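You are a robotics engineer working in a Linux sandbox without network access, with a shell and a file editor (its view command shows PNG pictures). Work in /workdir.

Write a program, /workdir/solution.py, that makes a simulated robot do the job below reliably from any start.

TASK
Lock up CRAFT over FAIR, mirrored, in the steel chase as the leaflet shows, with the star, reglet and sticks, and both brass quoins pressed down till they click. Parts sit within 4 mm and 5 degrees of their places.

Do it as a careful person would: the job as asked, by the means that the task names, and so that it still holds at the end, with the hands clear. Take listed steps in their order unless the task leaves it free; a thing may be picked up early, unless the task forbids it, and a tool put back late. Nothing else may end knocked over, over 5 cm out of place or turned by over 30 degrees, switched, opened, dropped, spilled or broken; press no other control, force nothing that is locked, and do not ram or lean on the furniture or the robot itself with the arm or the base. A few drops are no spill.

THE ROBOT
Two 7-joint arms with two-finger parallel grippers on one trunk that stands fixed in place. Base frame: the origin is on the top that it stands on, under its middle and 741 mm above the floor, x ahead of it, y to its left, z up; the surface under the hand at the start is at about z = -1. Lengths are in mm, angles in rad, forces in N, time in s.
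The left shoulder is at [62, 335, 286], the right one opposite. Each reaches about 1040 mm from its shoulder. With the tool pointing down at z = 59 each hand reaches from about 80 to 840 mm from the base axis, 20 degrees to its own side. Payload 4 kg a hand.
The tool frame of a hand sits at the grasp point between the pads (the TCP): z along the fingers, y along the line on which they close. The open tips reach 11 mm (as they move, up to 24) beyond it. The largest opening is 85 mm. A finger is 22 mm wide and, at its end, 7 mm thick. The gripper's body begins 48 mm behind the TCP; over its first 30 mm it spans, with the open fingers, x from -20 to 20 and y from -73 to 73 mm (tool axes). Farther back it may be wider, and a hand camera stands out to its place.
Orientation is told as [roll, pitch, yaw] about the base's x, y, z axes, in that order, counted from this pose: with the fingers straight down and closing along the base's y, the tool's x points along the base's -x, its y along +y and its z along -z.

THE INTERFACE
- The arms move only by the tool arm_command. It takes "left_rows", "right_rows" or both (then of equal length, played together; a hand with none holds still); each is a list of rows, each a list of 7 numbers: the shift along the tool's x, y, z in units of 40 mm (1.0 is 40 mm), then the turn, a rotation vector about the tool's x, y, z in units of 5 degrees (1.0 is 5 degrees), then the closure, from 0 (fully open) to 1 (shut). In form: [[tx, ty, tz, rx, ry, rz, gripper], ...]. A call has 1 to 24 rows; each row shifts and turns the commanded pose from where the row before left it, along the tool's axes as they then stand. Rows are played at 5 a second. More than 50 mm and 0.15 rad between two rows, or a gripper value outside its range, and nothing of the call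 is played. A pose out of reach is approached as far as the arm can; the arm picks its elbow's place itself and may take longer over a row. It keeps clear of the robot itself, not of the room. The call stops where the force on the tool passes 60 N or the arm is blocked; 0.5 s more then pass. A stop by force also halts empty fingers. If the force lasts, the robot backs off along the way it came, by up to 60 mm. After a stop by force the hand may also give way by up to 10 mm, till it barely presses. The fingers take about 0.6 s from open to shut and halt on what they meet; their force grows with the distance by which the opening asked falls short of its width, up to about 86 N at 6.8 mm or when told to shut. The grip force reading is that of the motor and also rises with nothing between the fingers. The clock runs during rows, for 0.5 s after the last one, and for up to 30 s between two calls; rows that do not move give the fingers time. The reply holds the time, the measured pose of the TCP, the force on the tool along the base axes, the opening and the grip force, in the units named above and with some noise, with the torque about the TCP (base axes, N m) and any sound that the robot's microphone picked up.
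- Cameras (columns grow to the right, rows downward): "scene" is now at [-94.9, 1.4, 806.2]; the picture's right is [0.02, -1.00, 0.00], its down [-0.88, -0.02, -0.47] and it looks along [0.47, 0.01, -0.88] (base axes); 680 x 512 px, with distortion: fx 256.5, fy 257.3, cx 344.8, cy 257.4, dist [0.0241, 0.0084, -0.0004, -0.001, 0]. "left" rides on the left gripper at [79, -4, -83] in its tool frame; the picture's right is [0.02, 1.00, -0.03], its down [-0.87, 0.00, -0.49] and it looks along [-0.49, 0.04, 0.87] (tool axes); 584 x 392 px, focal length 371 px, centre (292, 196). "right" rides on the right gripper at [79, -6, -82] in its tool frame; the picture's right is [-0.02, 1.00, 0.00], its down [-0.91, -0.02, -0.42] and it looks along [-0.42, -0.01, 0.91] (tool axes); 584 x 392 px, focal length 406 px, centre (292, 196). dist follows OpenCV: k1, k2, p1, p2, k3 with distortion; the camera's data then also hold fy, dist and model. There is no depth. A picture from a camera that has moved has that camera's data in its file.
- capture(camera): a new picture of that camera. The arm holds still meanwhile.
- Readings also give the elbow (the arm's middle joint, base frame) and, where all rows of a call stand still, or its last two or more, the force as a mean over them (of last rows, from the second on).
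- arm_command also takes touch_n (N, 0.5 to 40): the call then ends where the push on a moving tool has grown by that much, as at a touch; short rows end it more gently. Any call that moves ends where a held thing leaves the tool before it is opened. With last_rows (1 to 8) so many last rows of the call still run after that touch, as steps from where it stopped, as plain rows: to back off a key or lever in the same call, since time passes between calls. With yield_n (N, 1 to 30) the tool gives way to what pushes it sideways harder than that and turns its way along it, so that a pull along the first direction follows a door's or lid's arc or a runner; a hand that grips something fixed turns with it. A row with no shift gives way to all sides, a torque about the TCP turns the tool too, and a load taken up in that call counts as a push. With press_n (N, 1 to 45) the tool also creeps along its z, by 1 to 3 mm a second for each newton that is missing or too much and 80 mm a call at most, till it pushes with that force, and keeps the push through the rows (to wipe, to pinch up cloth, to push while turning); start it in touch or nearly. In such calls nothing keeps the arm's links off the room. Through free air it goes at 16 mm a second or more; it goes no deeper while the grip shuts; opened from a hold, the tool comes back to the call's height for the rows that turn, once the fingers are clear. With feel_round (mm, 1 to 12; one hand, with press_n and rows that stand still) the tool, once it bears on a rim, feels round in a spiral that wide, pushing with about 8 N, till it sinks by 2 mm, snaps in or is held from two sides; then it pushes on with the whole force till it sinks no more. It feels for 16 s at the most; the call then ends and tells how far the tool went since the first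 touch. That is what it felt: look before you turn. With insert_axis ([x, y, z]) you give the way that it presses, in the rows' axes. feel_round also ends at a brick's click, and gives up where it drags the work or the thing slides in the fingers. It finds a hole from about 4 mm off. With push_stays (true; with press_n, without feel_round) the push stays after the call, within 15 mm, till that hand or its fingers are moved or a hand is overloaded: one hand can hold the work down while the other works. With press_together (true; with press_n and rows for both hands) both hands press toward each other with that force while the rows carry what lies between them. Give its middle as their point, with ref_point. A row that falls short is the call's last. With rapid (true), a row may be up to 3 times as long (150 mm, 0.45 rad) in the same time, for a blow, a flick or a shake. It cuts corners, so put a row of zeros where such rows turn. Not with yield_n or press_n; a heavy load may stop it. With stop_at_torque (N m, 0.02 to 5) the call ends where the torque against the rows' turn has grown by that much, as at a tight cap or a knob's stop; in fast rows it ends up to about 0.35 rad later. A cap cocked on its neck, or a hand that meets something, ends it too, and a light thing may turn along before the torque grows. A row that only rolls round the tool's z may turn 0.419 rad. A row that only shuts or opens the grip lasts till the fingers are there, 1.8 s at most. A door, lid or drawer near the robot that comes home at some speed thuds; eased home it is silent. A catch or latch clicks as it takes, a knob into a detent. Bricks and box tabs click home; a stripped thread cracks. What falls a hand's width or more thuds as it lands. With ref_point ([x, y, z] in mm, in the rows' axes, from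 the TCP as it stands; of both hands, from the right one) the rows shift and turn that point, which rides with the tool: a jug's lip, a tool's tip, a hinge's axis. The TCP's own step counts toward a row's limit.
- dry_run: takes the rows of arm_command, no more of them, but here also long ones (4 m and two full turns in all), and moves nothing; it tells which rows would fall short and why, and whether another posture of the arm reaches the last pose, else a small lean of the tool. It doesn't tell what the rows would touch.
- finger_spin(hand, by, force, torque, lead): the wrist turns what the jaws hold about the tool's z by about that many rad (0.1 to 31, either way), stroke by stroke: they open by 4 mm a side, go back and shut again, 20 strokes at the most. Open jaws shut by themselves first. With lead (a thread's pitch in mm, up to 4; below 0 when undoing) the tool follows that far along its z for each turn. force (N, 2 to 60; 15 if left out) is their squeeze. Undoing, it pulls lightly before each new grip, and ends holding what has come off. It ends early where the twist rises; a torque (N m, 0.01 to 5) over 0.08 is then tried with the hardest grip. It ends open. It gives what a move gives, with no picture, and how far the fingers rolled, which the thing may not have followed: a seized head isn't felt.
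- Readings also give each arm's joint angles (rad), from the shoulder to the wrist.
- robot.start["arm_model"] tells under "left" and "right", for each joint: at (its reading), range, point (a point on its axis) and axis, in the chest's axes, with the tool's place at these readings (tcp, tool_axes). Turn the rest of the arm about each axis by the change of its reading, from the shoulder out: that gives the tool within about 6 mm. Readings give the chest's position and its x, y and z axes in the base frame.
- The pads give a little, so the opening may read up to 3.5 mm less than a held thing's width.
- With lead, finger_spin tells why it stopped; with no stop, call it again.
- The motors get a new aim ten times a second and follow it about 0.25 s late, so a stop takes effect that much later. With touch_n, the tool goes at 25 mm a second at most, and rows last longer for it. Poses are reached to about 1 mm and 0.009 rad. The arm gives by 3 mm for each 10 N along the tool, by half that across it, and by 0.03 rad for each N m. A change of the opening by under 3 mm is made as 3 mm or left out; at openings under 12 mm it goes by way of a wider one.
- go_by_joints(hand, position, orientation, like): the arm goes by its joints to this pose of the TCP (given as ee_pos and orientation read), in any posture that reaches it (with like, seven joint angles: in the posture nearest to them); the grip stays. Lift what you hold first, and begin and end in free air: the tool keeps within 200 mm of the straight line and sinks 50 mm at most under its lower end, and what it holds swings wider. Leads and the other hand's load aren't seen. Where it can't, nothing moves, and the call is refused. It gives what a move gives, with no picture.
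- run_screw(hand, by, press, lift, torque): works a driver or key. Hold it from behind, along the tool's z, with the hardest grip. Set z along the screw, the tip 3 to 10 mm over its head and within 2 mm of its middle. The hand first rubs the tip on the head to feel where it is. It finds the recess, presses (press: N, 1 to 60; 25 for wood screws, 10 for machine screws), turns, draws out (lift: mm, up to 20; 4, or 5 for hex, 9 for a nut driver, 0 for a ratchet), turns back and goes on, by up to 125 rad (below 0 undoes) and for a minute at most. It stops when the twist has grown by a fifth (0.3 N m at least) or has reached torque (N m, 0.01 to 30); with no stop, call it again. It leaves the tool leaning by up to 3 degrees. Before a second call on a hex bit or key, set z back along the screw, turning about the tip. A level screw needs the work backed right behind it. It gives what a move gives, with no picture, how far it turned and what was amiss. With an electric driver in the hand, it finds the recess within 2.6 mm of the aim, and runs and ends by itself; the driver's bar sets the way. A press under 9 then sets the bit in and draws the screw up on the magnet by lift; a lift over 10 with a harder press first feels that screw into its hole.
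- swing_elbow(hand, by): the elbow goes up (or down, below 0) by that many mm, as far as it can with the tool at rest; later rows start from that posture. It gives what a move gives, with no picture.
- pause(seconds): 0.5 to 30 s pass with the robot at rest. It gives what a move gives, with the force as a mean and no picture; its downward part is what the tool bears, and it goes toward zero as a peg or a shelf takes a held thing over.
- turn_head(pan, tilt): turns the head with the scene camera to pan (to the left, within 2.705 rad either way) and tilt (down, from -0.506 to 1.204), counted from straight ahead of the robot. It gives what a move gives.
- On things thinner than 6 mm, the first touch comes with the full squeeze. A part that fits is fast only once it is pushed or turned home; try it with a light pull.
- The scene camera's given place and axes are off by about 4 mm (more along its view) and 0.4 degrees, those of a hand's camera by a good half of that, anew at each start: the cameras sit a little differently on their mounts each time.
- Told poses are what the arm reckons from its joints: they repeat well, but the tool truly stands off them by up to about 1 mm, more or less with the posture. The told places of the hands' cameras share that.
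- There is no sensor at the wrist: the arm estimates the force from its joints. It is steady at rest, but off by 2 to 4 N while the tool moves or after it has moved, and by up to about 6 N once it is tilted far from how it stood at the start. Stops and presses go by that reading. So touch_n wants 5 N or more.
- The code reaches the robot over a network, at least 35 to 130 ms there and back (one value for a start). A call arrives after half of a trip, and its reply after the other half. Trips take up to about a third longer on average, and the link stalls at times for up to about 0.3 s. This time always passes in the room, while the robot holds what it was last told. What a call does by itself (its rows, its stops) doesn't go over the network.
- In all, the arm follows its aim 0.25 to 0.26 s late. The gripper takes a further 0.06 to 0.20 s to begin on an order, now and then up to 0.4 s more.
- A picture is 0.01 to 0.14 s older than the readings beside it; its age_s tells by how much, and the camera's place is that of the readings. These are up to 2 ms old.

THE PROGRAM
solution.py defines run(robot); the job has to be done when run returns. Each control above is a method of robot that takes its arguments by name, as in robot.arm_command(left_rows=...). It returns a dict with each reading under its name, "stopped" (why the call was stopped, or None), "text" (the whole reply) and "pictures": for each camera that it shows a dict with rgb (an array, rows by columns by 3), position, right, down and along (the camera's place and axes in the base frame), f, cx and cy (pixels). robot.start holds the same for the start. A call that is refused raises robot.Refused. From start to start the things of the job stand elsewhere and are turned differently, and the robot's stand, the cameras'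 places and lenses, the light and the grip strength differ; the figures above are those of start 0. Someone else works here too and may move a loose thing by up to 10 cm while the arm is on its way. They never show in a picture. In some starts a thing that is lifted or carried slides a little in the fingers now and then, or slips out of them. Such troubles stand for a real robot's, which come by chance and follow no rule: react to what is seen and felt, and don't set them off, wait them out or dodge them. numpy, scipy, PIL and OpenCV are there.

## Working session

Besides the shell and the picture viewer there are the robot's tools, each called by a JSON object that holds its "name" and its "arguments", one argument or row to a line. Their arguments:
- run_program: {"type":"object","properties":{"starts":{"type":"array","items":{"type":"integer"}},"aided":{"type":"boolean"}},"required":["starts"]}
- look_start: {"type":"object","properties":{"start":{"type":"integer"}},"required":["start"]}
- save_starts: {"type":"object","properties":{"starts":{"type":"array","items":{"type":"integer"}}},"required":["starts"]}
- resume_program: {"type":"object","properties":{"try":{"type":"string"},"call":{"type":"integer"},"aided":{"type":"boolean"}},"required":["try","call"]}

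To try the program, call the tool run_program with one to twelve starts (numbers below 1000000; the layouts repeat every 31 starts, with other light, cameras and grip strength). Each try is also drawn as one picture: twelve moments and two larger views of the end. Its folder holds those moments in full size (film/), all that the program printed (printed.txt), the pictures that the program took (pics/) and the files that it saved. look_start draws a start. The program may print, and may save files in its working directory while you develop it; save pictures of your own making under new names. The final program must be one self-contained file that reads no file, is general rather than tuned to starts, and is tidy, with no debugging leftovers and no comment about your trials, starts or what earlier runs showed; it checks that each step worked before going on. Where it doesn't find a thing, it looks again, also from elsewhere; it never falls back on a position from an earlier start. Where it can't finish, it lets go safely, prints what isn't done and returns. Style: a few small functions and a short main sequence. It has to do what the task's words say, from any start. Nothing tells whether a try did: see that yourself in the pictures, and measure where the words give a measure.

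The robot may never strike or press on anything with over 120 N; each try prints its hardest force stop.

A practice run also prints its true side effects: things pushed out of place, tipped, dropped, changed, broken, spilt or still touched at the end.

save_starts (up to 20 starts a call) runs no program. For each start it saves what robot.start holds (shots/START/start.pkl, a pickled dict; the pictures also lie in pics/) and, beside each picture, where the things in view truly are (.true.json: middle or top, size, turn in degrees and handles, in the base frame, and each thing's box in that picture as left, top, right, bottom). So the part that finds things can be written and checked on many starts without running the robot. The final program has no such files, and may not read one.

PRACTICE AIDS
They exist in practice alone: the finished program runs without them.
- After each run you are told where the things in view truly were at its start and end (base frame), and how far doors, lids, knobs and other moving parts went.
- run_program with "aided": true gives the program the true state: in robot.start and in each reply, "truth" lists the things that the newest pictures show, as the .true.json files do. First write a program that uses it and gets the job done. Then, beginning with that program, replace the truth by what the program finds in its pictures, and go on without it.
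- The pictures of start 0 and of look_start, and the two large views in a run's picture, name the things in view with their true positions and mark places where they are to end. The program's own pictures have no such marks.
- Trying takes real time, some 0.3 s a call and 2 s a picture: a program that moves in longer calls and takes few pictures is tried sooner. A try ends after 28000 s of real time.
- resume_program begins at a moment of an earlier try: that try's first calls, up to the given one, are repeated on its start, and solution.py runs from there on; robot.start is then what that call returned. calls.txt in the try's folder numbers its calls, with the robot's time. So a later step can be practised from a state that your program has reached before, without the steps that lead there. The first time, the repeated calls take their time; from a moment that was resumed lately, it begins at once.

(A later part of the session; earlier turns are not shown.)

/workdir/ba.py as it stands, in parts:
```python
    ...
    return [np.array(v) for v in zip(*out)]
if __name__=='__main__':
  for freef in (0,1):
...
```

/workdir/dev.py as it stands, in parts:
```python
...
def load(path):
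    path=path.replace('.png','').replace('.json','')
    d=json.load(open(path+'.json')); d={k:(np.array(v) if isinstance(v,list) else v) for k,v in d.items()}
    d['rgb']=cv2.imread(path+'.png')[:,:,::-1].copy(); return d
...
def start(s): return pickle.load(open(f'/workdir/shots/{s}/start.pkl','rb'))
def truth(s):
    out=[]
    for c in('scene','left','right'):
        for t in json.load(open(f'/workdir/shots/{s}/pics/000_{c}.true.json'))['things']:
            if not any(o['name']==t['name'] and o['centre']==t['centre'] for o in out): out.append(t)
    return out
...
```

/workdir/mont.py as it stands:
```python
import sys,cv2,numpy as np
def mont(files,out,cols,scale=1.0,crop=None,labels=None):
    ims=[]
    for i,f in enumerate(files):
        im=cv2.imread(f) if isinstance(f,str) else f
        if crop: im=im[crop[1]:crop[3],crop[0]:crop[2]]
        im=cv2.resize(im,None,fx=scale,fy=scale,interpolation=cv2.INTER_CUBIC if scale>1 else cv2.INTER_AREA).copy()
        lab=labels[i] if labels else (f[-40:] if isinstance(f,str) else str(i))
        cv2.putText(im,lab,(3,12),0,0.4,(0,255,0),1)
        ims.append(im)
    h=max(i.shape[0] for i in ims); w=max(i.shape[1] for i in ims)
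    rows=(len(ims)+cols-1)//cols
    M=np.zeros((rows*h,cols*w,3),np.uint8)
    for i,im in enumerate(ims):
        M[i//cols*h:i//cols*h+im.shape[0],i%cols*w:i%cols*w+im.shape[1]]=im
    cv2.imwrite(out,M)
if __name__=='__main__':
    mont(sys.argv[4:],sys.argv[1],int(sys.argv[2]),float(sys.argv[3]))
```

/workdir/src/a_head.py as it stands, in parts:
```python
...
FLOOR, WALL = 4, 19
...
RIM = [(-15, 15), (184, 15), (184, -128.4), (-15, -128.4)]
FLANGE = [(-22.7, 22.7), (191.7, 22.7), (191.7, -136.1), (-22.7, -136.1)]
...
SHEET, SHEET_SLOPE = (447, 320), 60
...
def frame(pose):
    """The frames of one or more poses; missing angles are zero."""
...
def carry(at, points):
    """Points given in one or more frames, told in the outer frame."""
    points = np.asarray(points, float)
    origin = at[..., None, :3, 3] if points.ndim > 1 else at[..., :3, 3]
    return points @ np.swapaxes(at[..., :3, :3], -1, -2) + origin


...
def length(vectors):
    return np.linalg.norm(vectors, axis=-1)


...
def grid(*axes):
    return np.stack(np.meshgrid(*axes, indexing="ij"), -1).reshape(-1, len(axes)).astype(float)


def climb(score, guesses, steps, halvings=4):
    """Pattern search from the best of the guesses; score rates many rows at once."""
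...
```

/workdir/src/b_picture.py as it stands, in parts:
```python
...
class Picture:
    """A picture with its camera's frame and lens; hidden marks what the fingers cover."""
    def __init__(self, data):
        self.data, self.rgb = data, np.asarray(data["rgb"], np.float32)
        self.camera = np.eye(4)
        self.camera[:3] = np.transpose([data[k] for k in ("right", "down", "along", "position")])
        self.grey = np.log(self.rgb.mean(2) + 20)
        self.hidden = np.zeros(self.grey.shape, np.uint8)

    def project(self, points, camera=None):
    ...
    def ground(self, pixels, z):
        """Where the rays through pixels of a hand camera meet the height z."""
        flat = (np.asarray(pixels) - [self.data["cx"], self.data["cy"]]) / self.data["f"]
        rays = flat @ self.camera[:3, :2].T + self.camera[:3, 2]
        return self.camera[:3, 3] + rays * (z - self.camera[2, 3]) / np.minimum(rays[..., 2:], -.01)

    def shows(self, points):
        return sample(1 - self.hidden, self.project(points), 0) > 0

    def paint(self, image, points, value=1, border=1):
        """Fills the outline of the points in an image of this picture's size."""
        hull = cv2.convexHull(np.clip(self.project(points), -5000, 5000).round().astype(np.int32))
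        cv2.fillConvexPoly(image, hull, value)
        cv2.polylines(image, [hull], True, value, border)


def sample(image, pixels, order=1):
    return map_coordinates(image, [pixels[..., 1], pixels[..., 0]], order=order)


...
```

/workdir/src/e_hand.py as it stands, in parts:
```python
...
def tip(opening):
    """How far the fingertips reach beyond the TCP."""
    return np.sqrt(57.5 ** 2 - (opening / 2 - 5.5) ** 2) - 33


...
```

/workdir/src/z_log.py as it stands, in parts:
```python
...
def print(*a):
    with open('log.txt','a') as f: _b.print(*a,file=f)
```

View /workdir/tmp/m.png

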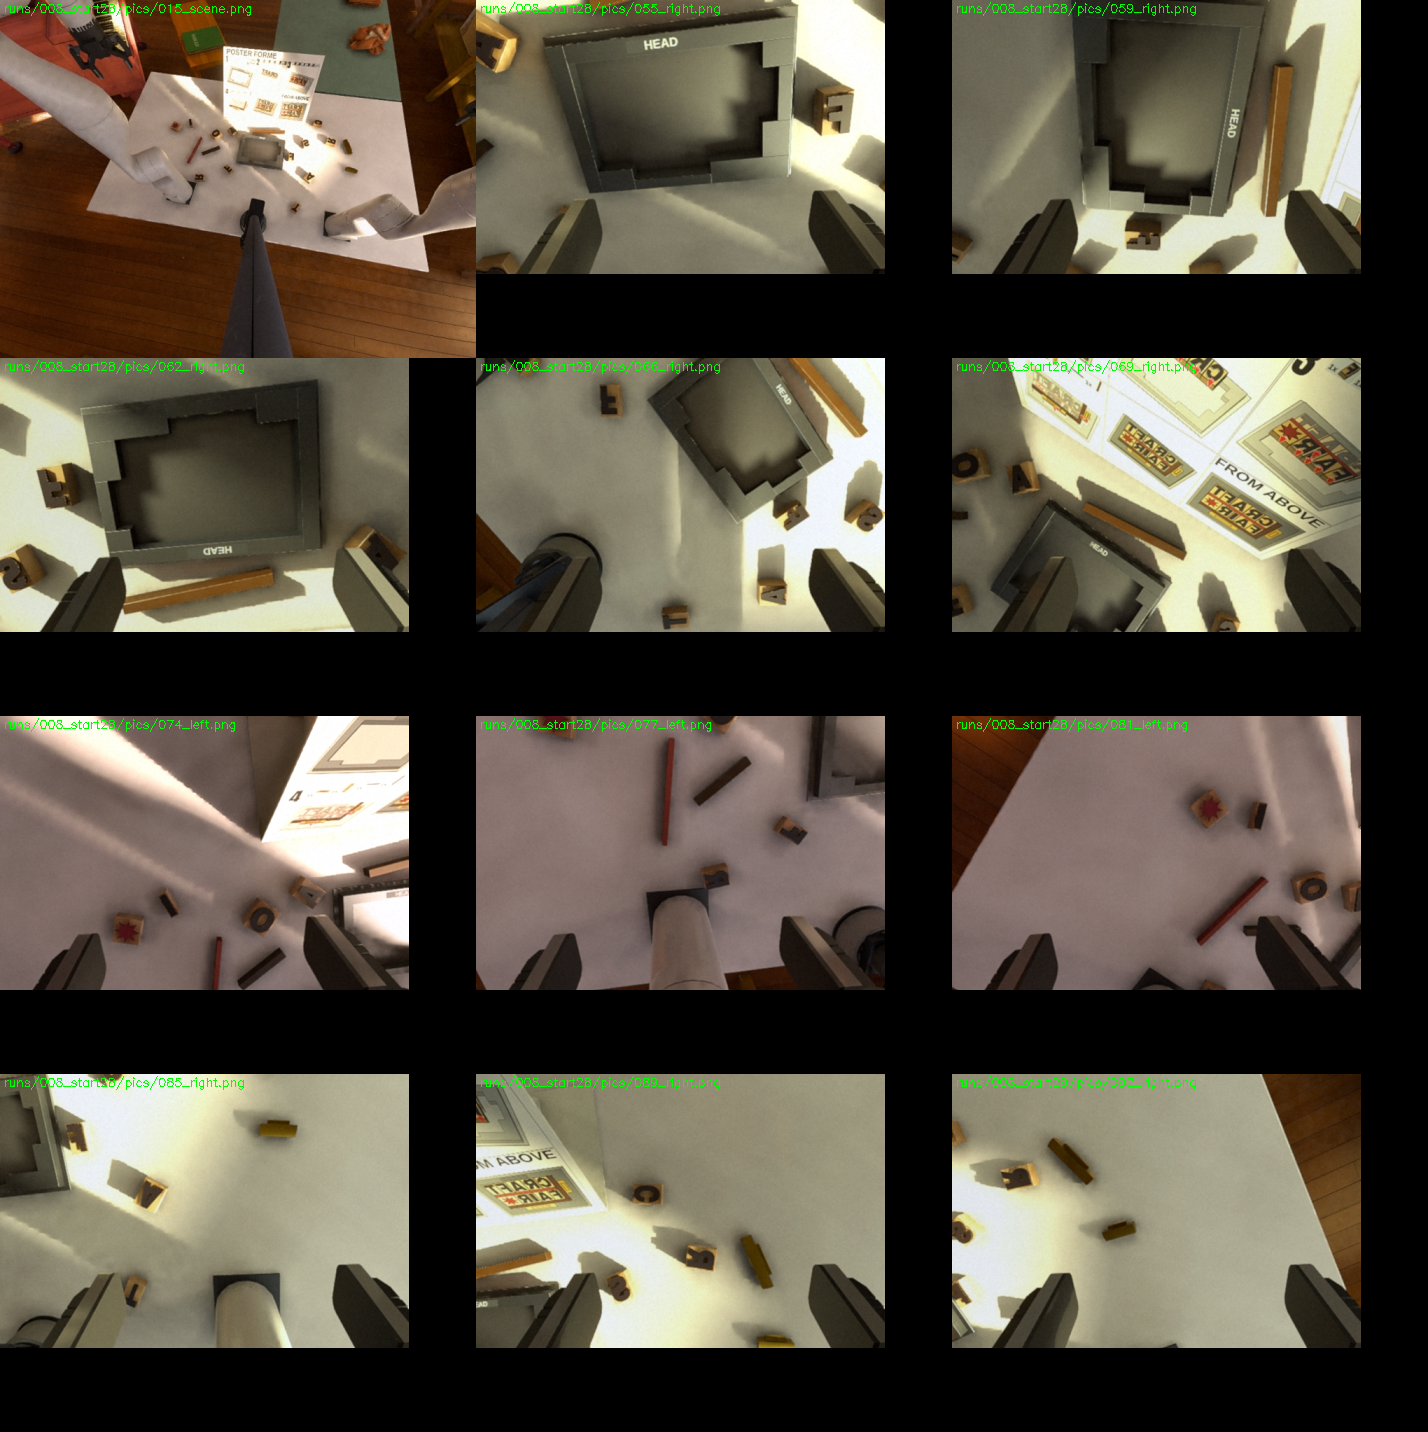

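```bash
cd /workdir && cat > vis.py <<'EOF'
import glob, pickle, os, sys, time
import dev
from mont import mont
for _f in sorted(glob.glob('/workdir/src/[a-f]_*.py')): exec(compile(open(_f).read(),_f,'exec'))
np.set_printoptions(suppress=True, precision=2, linewidth=200)
def mask_fingers(picture,gap):
    y, z = gap / 2, -tip(gap)
    pad = [(y, z), (y + 7, z), (y + 14, z + 7), (y + 14, z + 45), (y, z + 45)]
    links = [(y, z + 40), (y + 34, z + 38), (70, 62), (10, 62)]
    for side, (outline, half) in itertools.product((-1, 1), ((pad, 11), (links, 17))):
        corners = [(x, side * y, z) for y, z in outline for x in (-half, half)]
        picture.paint(picture.hidden, carry(picture.hand, corners), border=7)
def runpics(run):
    s=int(run.split('start')[-1]); st=dev.start(s); cal=pickle.load(open(run+'/cal.pkl','rb')); out=[]
    for f in sorted(glob.glob(run+'/pics/*.png')):
        n=os.path.basename(f)[:-4]; h=n.split('_')[1]
        if h=='scene' or n.startswith('000'): continue
        p=Picture(dev.load(f)); p.file=f; p.start=s
        H=np.eye(4); H[:3,:3]=Rotation.from_euler('xyz',st[h+'_orientation']).as_matrix(); H[:3,3]=st[h+'_ee_pos']
        mount=np.linalg.inv(H)@Picture(st['pictures'][h]).camera
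        shift,x=cal[h]; p.hand=frame(shift)@p.camera@np.linalg.inv(mount)
        p.camera=frame(shift)@p.camera@frame(x[4:]); p.cal=x; p.leaf=cal['leaf']
        mask_fingers(p,85); out.append(p)
    return out
RUNS=sorted(glob.glob('/workdir/runs/00[78]_*'))
def rect(p,at,half,res,z):
    X=grid(np.arange(half[1],-half[1]-1e-6,-res),np.arange(-half[0],half[0]+1e-6,res),[z])[:,[1,0,2]]
    h=len(np.arange(half[1],-half[1]-1e-6,-res))
    uv=p.project(carry(at,X)).reshape(h,-1,2).astype(np.float32)
    return cv2.remap(p.rgb,uv[...,0],uv[...,1],cv2.INTER_CUBIC), p.shows(carry(at,X)).mean()
EOF
cat > t1.py <<'EOF'
from vis import *
acc={}
for run in RUNS:
    P=runpics(run); T=dev.truth(P[0].start)
    print(run,len(T),[ (t['name'][7] if 'letter' in t['name'] else t['name'][:8],t['size'],t['tilt']) for t in T if t['name'][7:9] in('o ','s ','e ')])
    for p in P:
        for t in T:
            if 'block' not in t['name'] or t['tilt']: continue
            k=t['size'][1]/40; n=t['name'].split()[-3]
            at=frame([*t['centre'][:2],0,t['yaw']])@np.diag([k,k,k,1])
            im,v=rect(p,at,(24,24),.25,22)
            eye=p.camera[:3,3]-at[:3,3]; sl=np.degrees(np.arccos(eye[2]/length(eye)))
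            if v>.99: acc.setdefault(n,[]).append((length(eye)+sl*8,im,p.file))
pickle.dump(acc,open('tmp/gl.pkl','wb'))
ims=[];labs=[]
for n in sorted(acc):
    a=sorted(acc[n],key=lambda r:r[0])
    for r in a[:4]: ims.append(np.clip(r[1][:,:,::-1]*220/np.percentile(r[1],95),0,255).astype(np.uint8)); labs.append(n+str(len(a))+r[2][-22:-4])
mont(ims,'tmp/m.png',8,.9,labels=labs)
EOF
python3 t1.py
```

```text
/workdir/runs/007_start10 16 [('o', [38.0, 45.0, 23.0], 0)]
/workdir/runs/007_start4 16 []
/workdir/runs/008_start16 16 []
/workdir/runs/008_start2 16 [('o', [37.0, 43.0, 23.0], 0)]
/workdir/runs/008_start20 16 [('s', [33.0, 45.0, 22.0], 90)]
/workdir/runs/008_start28 16 [('s', [29.0, 40.0, 23.0], 0)]
/workdir/runs/008_start5 16 []
/workdir/runs/008_start7 16 []
```

View /workdir/tmp/m.png

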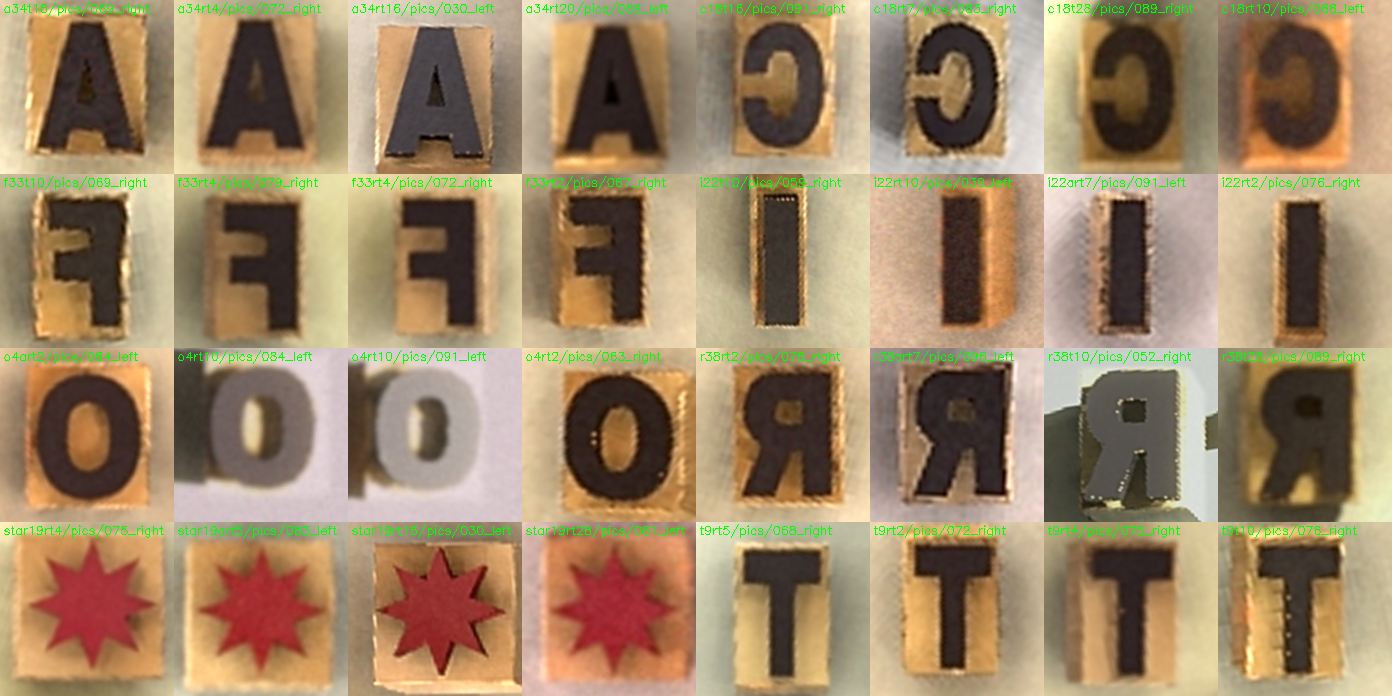

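```bash
cd /workdir && cat > t2.py <<'EOF'
from vis import *
acc=pickle.load(open('tmp/gl.pkl','rb')); ims=[]
for n in sorted(acc):
    a=sorted(acc[n],key=lambda r:r[0])[:12]
    G=[]
    for r in a:
        g=r[1][:,:,1 if n=='star' else 0].astype(np.float32); c=g[30:-30,60:-60]; lo,hi=np.percentile(c,15),np.percentile(c,92)
        G.append(np.clip((g-lo)/(hi-lo),0,.7).astype(np.float32)/.7)
    ref=np.mean(G,0)
    for it in range(3):
        A=[]
        for g in G:
            m=cv2.matchTemplate(cv2.copyMakeBorder(g,12,12,12,12,cv2.BORDER_REPLICATE),ref,cv2.TM_CCOEFF_NORMED); i,j=np.unravel_index(m.argmax(),m.shape)
            A.append(cv2.copyMakeBorder(g,12,12,12,12,cv2.BORDER_REPLICATE)[i:i+193,j:j+193])
        ref=np.median(A,0).astype(np.float32)
    cs,_=cv2.findContours((cv2.GaussianBlur(ref,(0,0),1)<.42).astype(np.uint8),cv2.RETR_LIST,cv2.CHAIN_APPROX_NONE)
    big=max(cs,key=len)[:,0]; mid=(big.min(0)+big.max(0))/2; print(n,'extent',(big.max(0)-big.min(0)+1)/4,'off',(mid-96)/4)
    for c in cs: print('  ',[tuple(v) for v in (((cv2.approxPolyDP(c,2.5,True)[:,0]-mid)/4*(1,-1)*2).round()/2).tolist()])
    im=cv2.cvtColor(cv2.resize((ref*255).astype(np.uint8),None,fx=1.75,fy=1.75),cv2.COLOR_GRAY2BGR); ims.append(im)
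mont(ims,'tmp/m.png',4,1)
P=runpics('runs/008_start5')
p=P[11]; cv2.imwrite('tmp/n.png',cv2.resize(p.rgb[140:280,200:340,::-1],None,fx=4,fy=4,interpolation=cv2.INTER_CUBIC))
EOF
python3 t2.py
```

```text
a extent [26.  34.5] off [0.38 0.12]
   [(-3.5, 17.0), (-6.5, 8.5), (-13.0, -16.5), (-6.5, -17.0), (-3.5, -12.5), (3.5, -12.5), (6.5, -17.0), (13.0, -17.0), (12.5, -12.5), (5.0, 15.0), (3.0, 17.0)]
c extent [22.75 34.75] off [0. 0.]
   [(-3.0, 17.0), (-6.0, 16.0), (-9.0, 12.0), (-11.0, 4.0), (-5.5, 3.5), (-2.0, 9.0), (2.0, 9.0), (4.0, 4.0), (4.0, -5.0), (1.0, -8.5), (-3.0, -7.5), (-5.0, -3.0), (-11.0, -3.0), (-11.0, -6.0), (-9.0, -13.0), (-6.0, -16.0), (-0.5, -17.0), (5.0, -16.0), (9.0, -11.0), (11.0, -6.0), (11.0, 1.5), (10.0, 9.5), (8.0, 14.0), (4.0, 16.5)]
f extent [20.5  35.25] off [-0.38 -0.25]
   [(-9.5, 17.0), (-10.0, 13.0), (-9.0, 10.0), (-1.5, 9.0), (1.0, 8.0), (1.0, 5.0), (0.0, 4.0), (-8.0, 3.0), (-8.0, -4.0), (1.0, -5.0), (2.5, -17.0), (9.5, -17.0), (10.0, 17.0), (8.0, 17.5)]
i extent [10.75 35.75] off [-0.25 -0.25]
   [(-4.0, 17.5), (-5.0, 16.0), (-5.0, -16.5), (-3.0, -18.0), (4.0, -18.0), (5.0, -13.0), (5.0, 17.0), (3.0, 18.0)]
o extent [30.  33.5] off [-0.62  0.12]
   [(-19.0, -4.5), (-19.5, -5.5), (-18.0, -8.5), (-18.0, -4.5)]
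   [(-7.0, -1.0), (-6.0, -0.5), (-5.5, -1.0), (-6.5, -1.5)]
   [(-7.0, 1.5), (-6.0, 1.5), (-6.5, 0.5)]
   [(-1.5, 9.0), (1.5, 8.5), (5.5, 2.0), (5.5, -6.0), (4.0, -8.0), (1.0, -9.5), (-2.0, -9.0), (-5.0, -4.5), (-5.0, 5.5)]
   [(-6.0, 15.5), (-12.0, 12.5), (-14.5, 7.0), (-15.0, -3.0), (-14.0, -7.0), (-8.0, -14.5), (1.5, -16.5), (7.5, -15.5), (12.0, -12.0), (12.5, -10.5), (11.5, -10.0), (13.0, -9.5), (14.5, -6.0), (15.0, 1.0), (13.0, 9.0), (10.5, 13.0), (6.5, 15.5), (0.5, 16.5)]
r extent [24.25 34.  ] off [-0.5  -0.12]
   [(-3.5, 8.0), (-2.0, 9.5), (1.5, 9.0), (3.0, 8.0), (4.0, 4.5), (3.0, 3.0), (-1.5, 2.5), (-4.0, 4.5)]
   [(-9.0, 15.0), (-11.5, 10.5), (-12.0, 7.0), (-11.0, 2.0), (-7.0, -3.5), (-12.0, -16.5), (-4.0, -16.5), (1.0, -5.0), (3.5, -6.0), (5.0, -16.5), (11.5, -16.5), (12.0, 16.5), (-2.0, 17.0)]
star extent [33.  34.5] off [1.38 0.38]
   [(-0.5, 17.0), (-4.0, 9.5), (-12.5, 11.5), (-9.5, 4.0), (-16.5, -0.5), (-9.5, -4.0), (-12.0, -11.5), (-4.5, -9.0), (-0.0, -17.0), (4.0, -9.5), (12.0, -12.0), (9.5, -4.0), (16.5, -0.0), (10.0, 3.5), (10.0, 7.0), (11.5, 11.5), (4.5, 9.5)]
t extent [22.5  35.75] off [-0.12  0.75]
   [(-10.5, 17.5), (-10.5, 9.0), (-5.0, 8.5), (-4.0, 7.5), (-3.5, -17.0), (-3.0, -18.0), (3.0, -17.5), (3.5, 6.0), (5.0, 8.0), (11.0, 9.0), (11.0, 16.5), (9.5, 18.0)][ WARN:0@0.997] global loadsave.cpp:1063 imwrite_ Unsupported depth image for selected encoder is fallbacked to CV_8U.
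```

View /workdir/tmp/n.png

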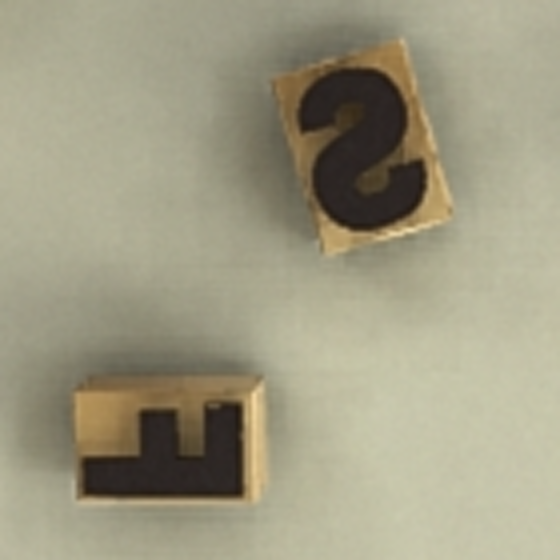

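```bash
cd /workdir && cat > src/d_parts.py <<'EOF'
# ---------------------------------------------------------------- parts

WIDTHS = {"C": 27.9, "R": 30.8, "A": 32.6, "F": 25.1, "T": 26.5, "I": 14.3, "star": 40,
          "E": 25.5, "O": 34, "S": 29.3}
SIZES = {**{kind: (width, 40, 22) for kind, width in WIDTHS.items()},
         "reglet": (144.4, 8, 15), "short stick": (88.8, 12, 15), "long stick": (156.8, 12, 15),
         "short quoin": (47.3, 15, 21), "long quoin": (75.7, 15, 21)}
# The letters as they print, in strokes of x, y, x, y and so on.
STROKES = {
    "A": [(-10.5, -20, 0, 17, 10.5, -20), (-6, -9, 6, -9)],
    "C": [(7.5, 6.5, 5, 11.5, 0, 13, -5, 11, -7.5, 4, -7.5, -4, -5, -11, 0, -13, 5, -11.5, 7.5, -6.5)],
    "E": [(12, 13.5, -6, 13.5, -6, -13.5, 12, -13.5), (-5, 0, 5, 0)],
    "F": [(12, 13.5, -6, 13.5, -6, -20), (-5, -.5, 5, -.5)],
    "I": [(-1, -20, -1, 20, 1, 20, 1, -20)],
    "O": [(0, 13, 7, 11, 10.5, 4, 10.5, -4, 7, -11, 0, -13, -7, -11, -10.5, -4, -10.5, 4, -7, 11, 0, 13)],
    "R": [(-8, -20, -8, 13.5, 2, 13.5, 6.5, 11, 8, 6, 6, 1, 1, -1, -8, -1), (1, -2, 9.5, -20)],
    "S": [(7, 9, 4, 12.5, -4, 12.5, -7, 7.5, -5, 3, 5, -3, 7.5, -7.5, 4, -12.5, -4, -12.5, -7.5, -9)],
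    "T": [(-12, 13.5, 12, 13.5), (0, 13, 0, -20)]}
AIR, WOOD, INK, RED, BROWN, BRASS = range(6)


def on_face(kind, x, y):
    """Whether points of a block's top lie on its raised, mirrored face."""
    face = np.zeros((200, 200), np.uint8)
    for stroke in STROKES.get(kind, ()):
        cv2.polylines(face, [np.int32(np.reshape(stroke, (-1, 2)) * (-4, 4) + 100)], False, 1, 29)
    if kind == "star":
        corners = np.exp(1j * np.pi * np.arange(16) / 8) * np.tile([72, 40], 8) + 100 + 100j
        cv2.fillPoly(face, [np.int32(np.c_[corners.real, corners.imag])], 1)
    inside = (np.abs(x) < WIDTHS[kind] / 2 - 2.5) & (np.abs(y) < 17.2)
    return inside & (sample(face, np.stack([x, y], -1) * 4 + 100, 0) > 0)


def stuff_at(kind, points):
    """The material at points that are counted from the middle of a part."""
    size = np.array(SIZES[kind])
    x, y, z = np.moveaxis(points + (0, 0, size[2] / 2), -1, 0)
    if kind in WIDTHS:
        stuff = np.where(z < 18, WOOD, on_face(kind, x, y) * (RED if kind == "star" else INK))
    elif "quoin" in kind:
        taper = np.maximum(9 - z, 0)
        body = (z < 15) & (np.abs(x) < size[0] / 2 - taper / 6) & (np.abs(y) < 7.5 - .3 * taper)
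        stuff = BRASS * (body | (np.abs(x) < .3 * size[0]) & (np.abs(y) < 3.3))
    else:
        stuff = RED if kind == "reglet" else BROWN
    return stuff * (np.abs(points) < size / 2).all(-1)


@lru_cache(None)
def surface(kind):
    """Points spread over a part's surface, their normals scaled by area, and their materials."""
    size = np.array(SIZES[kind])
    counts = np.round(size * 2).astype(int)
    cells = (np.moveaxis(np.indices(counts + 2), 0, -1) - .5) / counts * size - size / 2
    stuff, found = stuff_at(kind, cells), []
    for axis, way in itertools.product(range(3), (-1, 1)):
        bare = (stuff != AIR) & (np.roll(stuff, -way, axis) == AIR)
        normal = np.tile(np.eye(3)[axis] * way, (bare.sum(), 1))
        found.append(np.c_[cells[bare] + normal / 4, normal, stuff[bare]]
                     [np.argwhere(bare) @ (1, 4, 13) % 17 == 0])
    found = np.vstack(found)
    return found[:, :3], found[:, 3:6] * 17 / 4, found[:, 6].astype(int)


EOF
cat > t3.py <<'EOF'
from vis import *
def true_part(t):
    n=t['name']; s=t['size']; yaw=t['yaw']
    if 'block' in n: kind='star' if 'star' in n else n.split()[1].upper(); k=s[1]/40
    elif 'reglet' in n: kind='reglet'; k=s[0]/144.4
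    elif 'stick' in n: kind=n.replace(' spacing',''); k=s[0]/SIZES[kind][0]
    elif 'quoin' in n: kind=n; k=max(s[:2])/SIZES[kind][0]
    else: return None
    return kind,k,yaw,t['tilt']
if __name__=='__main__':
  rows=[]
  for run in RUNS:
    P=runpics(run); T=dev.truth(P[0].start)
    for p in P:
        L=np.log(cv2.GaussianBlur(p.rgb,(0,0),.8)+8); F=np.stack([L[...,0]-L[...,1],L[...,1]-L[...,2],L[...,0]],-1)
        ok=(p.hidden==0)&(F[...,0]+F[...,1]<.5); ok&=F[...,2]>np.percentile(F[...,2][ok],35)
        ref=np.median(F[ok],0); F=F-ref
        for t in T:
            r=true_part(t)
            if not r: continue
            kind,k,yaw,tilt=r
            if 'quoin' in kind:
                pts=np.array([[*t['centre'][:2],10]])+grid([-2,0,2],[-2,0,2],[0]); st=np.full(9,BRASS)
            elif tilt: continue
            else:
                pt,n,st=surface(kind); at=frame([*t['centre'][:2],SIZES[kind][2]/2*k,yaw]); top=n[:,2]>0
                pts=carry(at,pt[top]*k); st=st[top]
            if p.shows(pts).mean()<.99: continue
            uv=p.project(pts); f=np.stack([sample(F[...,i],uv) for i in range(3)],-1)
            for m in set(st): rows.append([p.start,m,*np.median(f[st==m],0),*ref])
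  rows=np.array(rows); np.save('tmp/rows.npy',rows)
  im=np.full((600,1300,3),255,np.uint8); col={1:(0,170,255),2:(0,0,0),3:(0,0,255),4:(200,60,60),5:(0,180,0)}
  for v in np.arange(-.25,1.6,.25):
      for o in(100,750): cv2.line(im,(int(o+v*330),0),(int(o+v*330),600),(220,)*3); cv2.putText(im,str(v),(int(o+v*330),595),0,.4,0)
      cv2.line(im,(0,int(480-v*330)),(620,int(480-v*330)),(220,)*3); cv2.putText(im,str(v),(0,int(480-v*330)),0,.4,0)
  for v in np.arange(-2,1.1,.5): cv2.line(im,(650,int(200-v*180)),(1300,int(200-v*180)),(220,)*3); cv2.putText(im,str(v),(650,int(200-v*180)),0,.4,0)
  for r in rows:
      cv2.circle(im,(int(100+r[2]*330),int(480-r[3]*330)),2,col[r[1]],-1); cv2.circle(im,(int(750+(r[2]+r[3])*330),int(200-r[4]*180)),2,col[r[1]],-1)
  cv2.imwrite('tmp/m.png',im); print(np.percentile(rows[:,5:],[0,5,50,95,100],axis=0), {k:len(surface(k)[0]) for k in SIZES})
EOF
python3 t3.py
```

```text
[[-0.02 -0.02  4.51]
 [ 0.01  0.01  4.65]
 [ 0.06  0.14  5.14]
 [ 0.14  0.21  5.52]
 [ 0.16  0.25  5.57]] {'C': 1252, 'R': 1351, 'A': 1379, 'F': 1130, 'T': 1169, 'I': 813, 'star': 1605, 'E': 1185, 'O': 1452, 'S': 1314, 'reglet': 1621, 'short stick': 1213, 'long stick': 2077, 'short quoin': 853, 'long quoin': 1295}
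```

View /workdir/tmp/m.png

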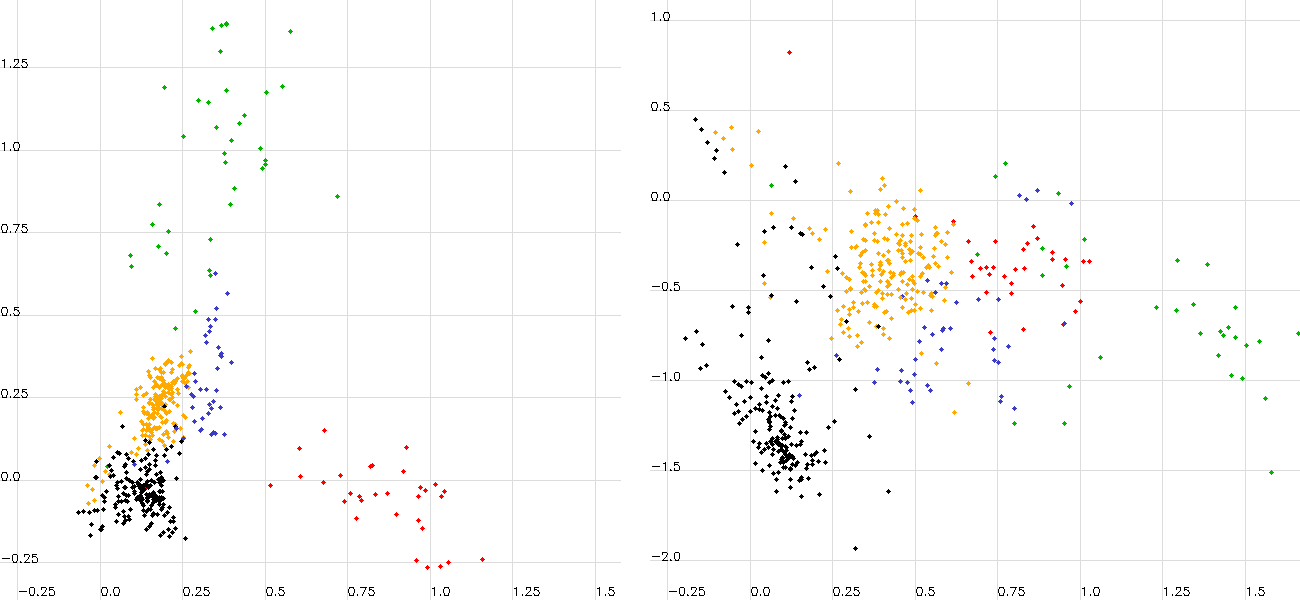

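```bash
cd /workdir && cat > src/d_see.py <<'EOF'
# ---------------------------------------------------------------- seeing parts

def ramp(values, low, high):
    return np.clip((values - low) / (high - low), 0, 1)


def likeness(picture):
    """For each material, how much each pixel looks like it, from -1 to 1."""
    r, g, b = np.moveaxis(np.log(cv2.GaussianBlur(picture.rgb, (0, 0), .8) + 8), -1, 0)
    table = (picture.hidden == 0) & (r - b < .45)
    table &= r > np.percentile(r[table], 35)
    red, yellow, light = (image - np.median(image[table]) for image in (r - g, g - b, r))
    span = int(16 * picture.data["f"] / picture.camera[2, 3]) | 1
    dark = np.maximum(ramp(cv2.morphologyEx(r, cv2.MORPH_CLOSE, np.ones((span, span))) - r, .2, .6),
                      ramp(-light, .7, 1.1))
    ink = dark * ramp(red + yellow, .45, .2)
    warm = ramp(red + yellow, .1, .3)
    is_red, is_brass = ramp(red - yellow, .2, .45), ramp(yellow - red, .1, .35)
    solid = np.maximum(warm, .6 * dark) * (1 - is_red)
    bleached = .55 * ramp(r - np.percentile(r, 99.5), -.08, -.04) * ramp(light, .1, .2)
    return 2 * np.float32([1 - np.maximum(warm, ink), np.maximum(warm * (1 - is_red) * (1 - ink), bleached),
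                           ink, is_red, solid * (1 - .3 * is_brass), solid * (.7 + .3 * is_brass)]) - 1


def agreement(picture, maps, kind, frames, scales, stride=1):
    """The area in mm2 that looks as it should, less that which does not, and the whole area."""
    points, normals, stuff = (values[::stride] for values in surface(kind))
    toward = picture.camera[:3, 3] - frames[:, :3, 3]
    toward = np.einsum("ni,nij->nj", toward / length(toward)[:, None], frames[:, :3, :3])
    areas = np.maximum(toward @ normals.T, 0) * stride * scales[:, None] ** 2
    pixels = picture.project(carry(frames, points * scales[:, None, None]))
    rows = np.clip(pixels[..., 1], 0, maps.shape[1] - 1) + stuff * maps.shape[1]
    seen = cv2.remap(np.vstack(maps), np.float32(pixels[..., 0]), np.float32(rows), cv2.INTER_LINEAR)
    return (areas * seen).sum(1), areas.sum(1)


@dataclass(eq=False)
class Part:
    kind: str
    pose: np.ndarray
    scale: float
    score: float = 0
    quality: float = 0

    def corners(self, margin=0):
        half = np.array(SIZES[self.kind]) / 2 * self.scale + margin
        return carry(frame(self.pose), grid(*[(-1, 1)] * 3) * half)


def lying(kind, scale, rest, place=(0, 0), yaw=0, ground=0):
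    height = np.abs(frame([0, 0, 0, 0, *rest])[2, :3]) @ SIZES[kind] * scale
    return np.array([*place, ground + height / 2, yaw, *rest], float)


def identify(picture, maps, pixels, choices, scale):
    """The part that best explains the picture about some pixels; choices are (kind, rest)."""
    def rating(kind, stride):
        return lambda rows: agreement(picture, maps, kind, frame(rows[:, :6]), rows[:, 6], stride)[0] \
            * (1 - 6 * (rows[:, 6] / scale - 1) ** 2)

    rough = []
    for kind, rest in choices:
        z = lying(kind, scale, rest)[2]
        yaws = range(0, 360, 20) if kind in WIDTHS or "quoin" in kind else range(0, 180, 6)
        rows = [[*place, yaw, *rest, scale] for place in picture.ground(pixels, z) for yaw in yaws]
        rough.append((*climb(rating(kind, 7), rows, (2, 2, 0, 5, 0, 0, 0), 0), kind))
    fine = [(*climb(rating(kind, 1), row, (1, 1, 0, 3, 0, 0, .04), 2), kind)
            for row, _, kind in sorted(rough, key=lambda found: -found[1])[:5]]
    fine.sort(key=lambda found: -found[1])
    row, score, kind = fine[0]
    good, whole = agreement(picture, maps, kind, frame(row[None, :6]), row[6:])
    part = Part(kind, row[:6], row[6], score, good[0] / whole[0]); part.second=(fine[1][2],fine[1][1]/score) if len(fine)>1 else None
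    return part


UPRIGHT = (0, 0)
USUAL = [(kind, UPRIGHT) for kind in SIZES] + [("short quoin", (90, 0)), ("long quoin", (90, 0))]
FALLEN = [(kind, rest) for kind in SIZES if "quoin" not in kind
          for rest in [(90, 0), (-90, 0), (0, 90), (0, -90), (180, 0)][:5 if kind in WIDTHS else 1]]


def find_parts(picture, blind, scale):
    maps = likeness(picture)
    maps[:, blind > 0] = 0
    maps[:, [0, -1]] = 0
    found = []
    count, labels = cv2.connectedComponents(cv2.morphologyEx(np.uint8(maps[AIR] < -.1), cv2.MORPH_OPEN, np.ones((3, 3))))
    for label in range(1, count):
        blob = np.uint8(labels == label)
        for _ in range(4):
            pixels = np.argwhere(blob)[:, ::-1]
            cells, first = np.unique(picture.ground(pixels, 10)[:, :2] // 6, axis=0, return_index=True)
            if not 14 < len(cells) < 400:
                break
            seeds = picture.project(np.c_[cells * 6 + 3, np.full(len(cells), 10)])
            part = identify(picture, maps, seeds, USUAL, scale)
            if part.quality < .15:
                break
            found.append(part)
            for image in (blob, *maps):
                picture.paint(image, part.corners(1), 0)
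    return found


EOF
sed -i 's/self.grey = np.log(self.rgb.mean(2) + 20)/self.grey = np.log(self.rgb.mean(2) + 20)/' src/b_picture.py
cat > t4.py <<'EOF'
from vis import *
from t3 import true_part
def blind_of(p):
    b=p.hidden.copy(); x=p.cal; F=frame([x[0],x[1],0,x[2]])
    p.paint(b,carry(F,np.vstack([np.c_[FLANGE,[FLOOR]*4],np.c_[FLANGE,[0]*4],np.c_[RIM,[WALL]*4]])*x[3]),border=3)
    l=p.leaf if p.start!=28 else [515,20,0,268,.95]
    L=frame([l[0],l[1],0,l[3],SHEET_SLOPE])
    for y in range(-10,300,40): p.paint(b,carry(L,grid([-230*l[4],230*l[4]],[y,y+40],[0])))
    for c,r in(((60,330),55),((60,-330),55),((0,0),58)):
        p.paint(b,np.array([[c[0]+r*np.cos(a),c[1]+r*np.sin(a),z] for a in np.arange(0,6.3,.5) for z in (0,200)]))
    return b
def draw(p,parts,b=None):
    im=np.clip(p.rgb[:,:,::-1]*min(2,200/np.median(p.rgb)),0,255).astype(np.uint8).copy()
    if b is not None: im[b>0]//=2
    for q in parts:
        cv2.polylines(im,[cv2.convexHull(p.project(q.corners()).astype(np.int32))],True,(0,255,0) if q.quality>.4 else (255,0,0))
        u=p.project(q.pose[:3]).astype(int); cv2.putText(im,f'{q.kind} {q.quality:.2f}',(u[0]-20,u[1]-25),0,.5,(255,0,255),1)
    return im
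if __name__=='__main__':
  ims=[]
  for run in [r for r in RUNS if r.split('start')[-1] in sys.argv[1:]]:
    P=runpics(run)
    for p in P[8:14]:
        t=time.time(); b=blind_of(p); parts=find_parts(p,b,p.cal[3]); print(p.file[-22:],round(time.time()-t,1),len(parts))
        ims.append(draw(p,parts,b))
  mont(ims,'tmp/m.png',3,.8)
EOF
python3 t4.py 5 10
```

```text
t10/pics/066_right.png 10.1 7
t10/pics/069_right.png 3.1 5
t10/pics/073_right.png 11.3 12
t10/pics/076_right.png 4.9 8
t10/pics/080_right.png 3.7 6
rt10/pics/084_left.png 4.0 4
rt5/pics/065_right.png 3.0 5
rt5/pics/068_right.png 5.8 7
rt5/pics/072_right.png 7.1 7
rt5/pics/075_right.png 3.3 7
rt5/pics/078_right.png 1.7 4
art5/pics/083_left.png 5.0 9
```

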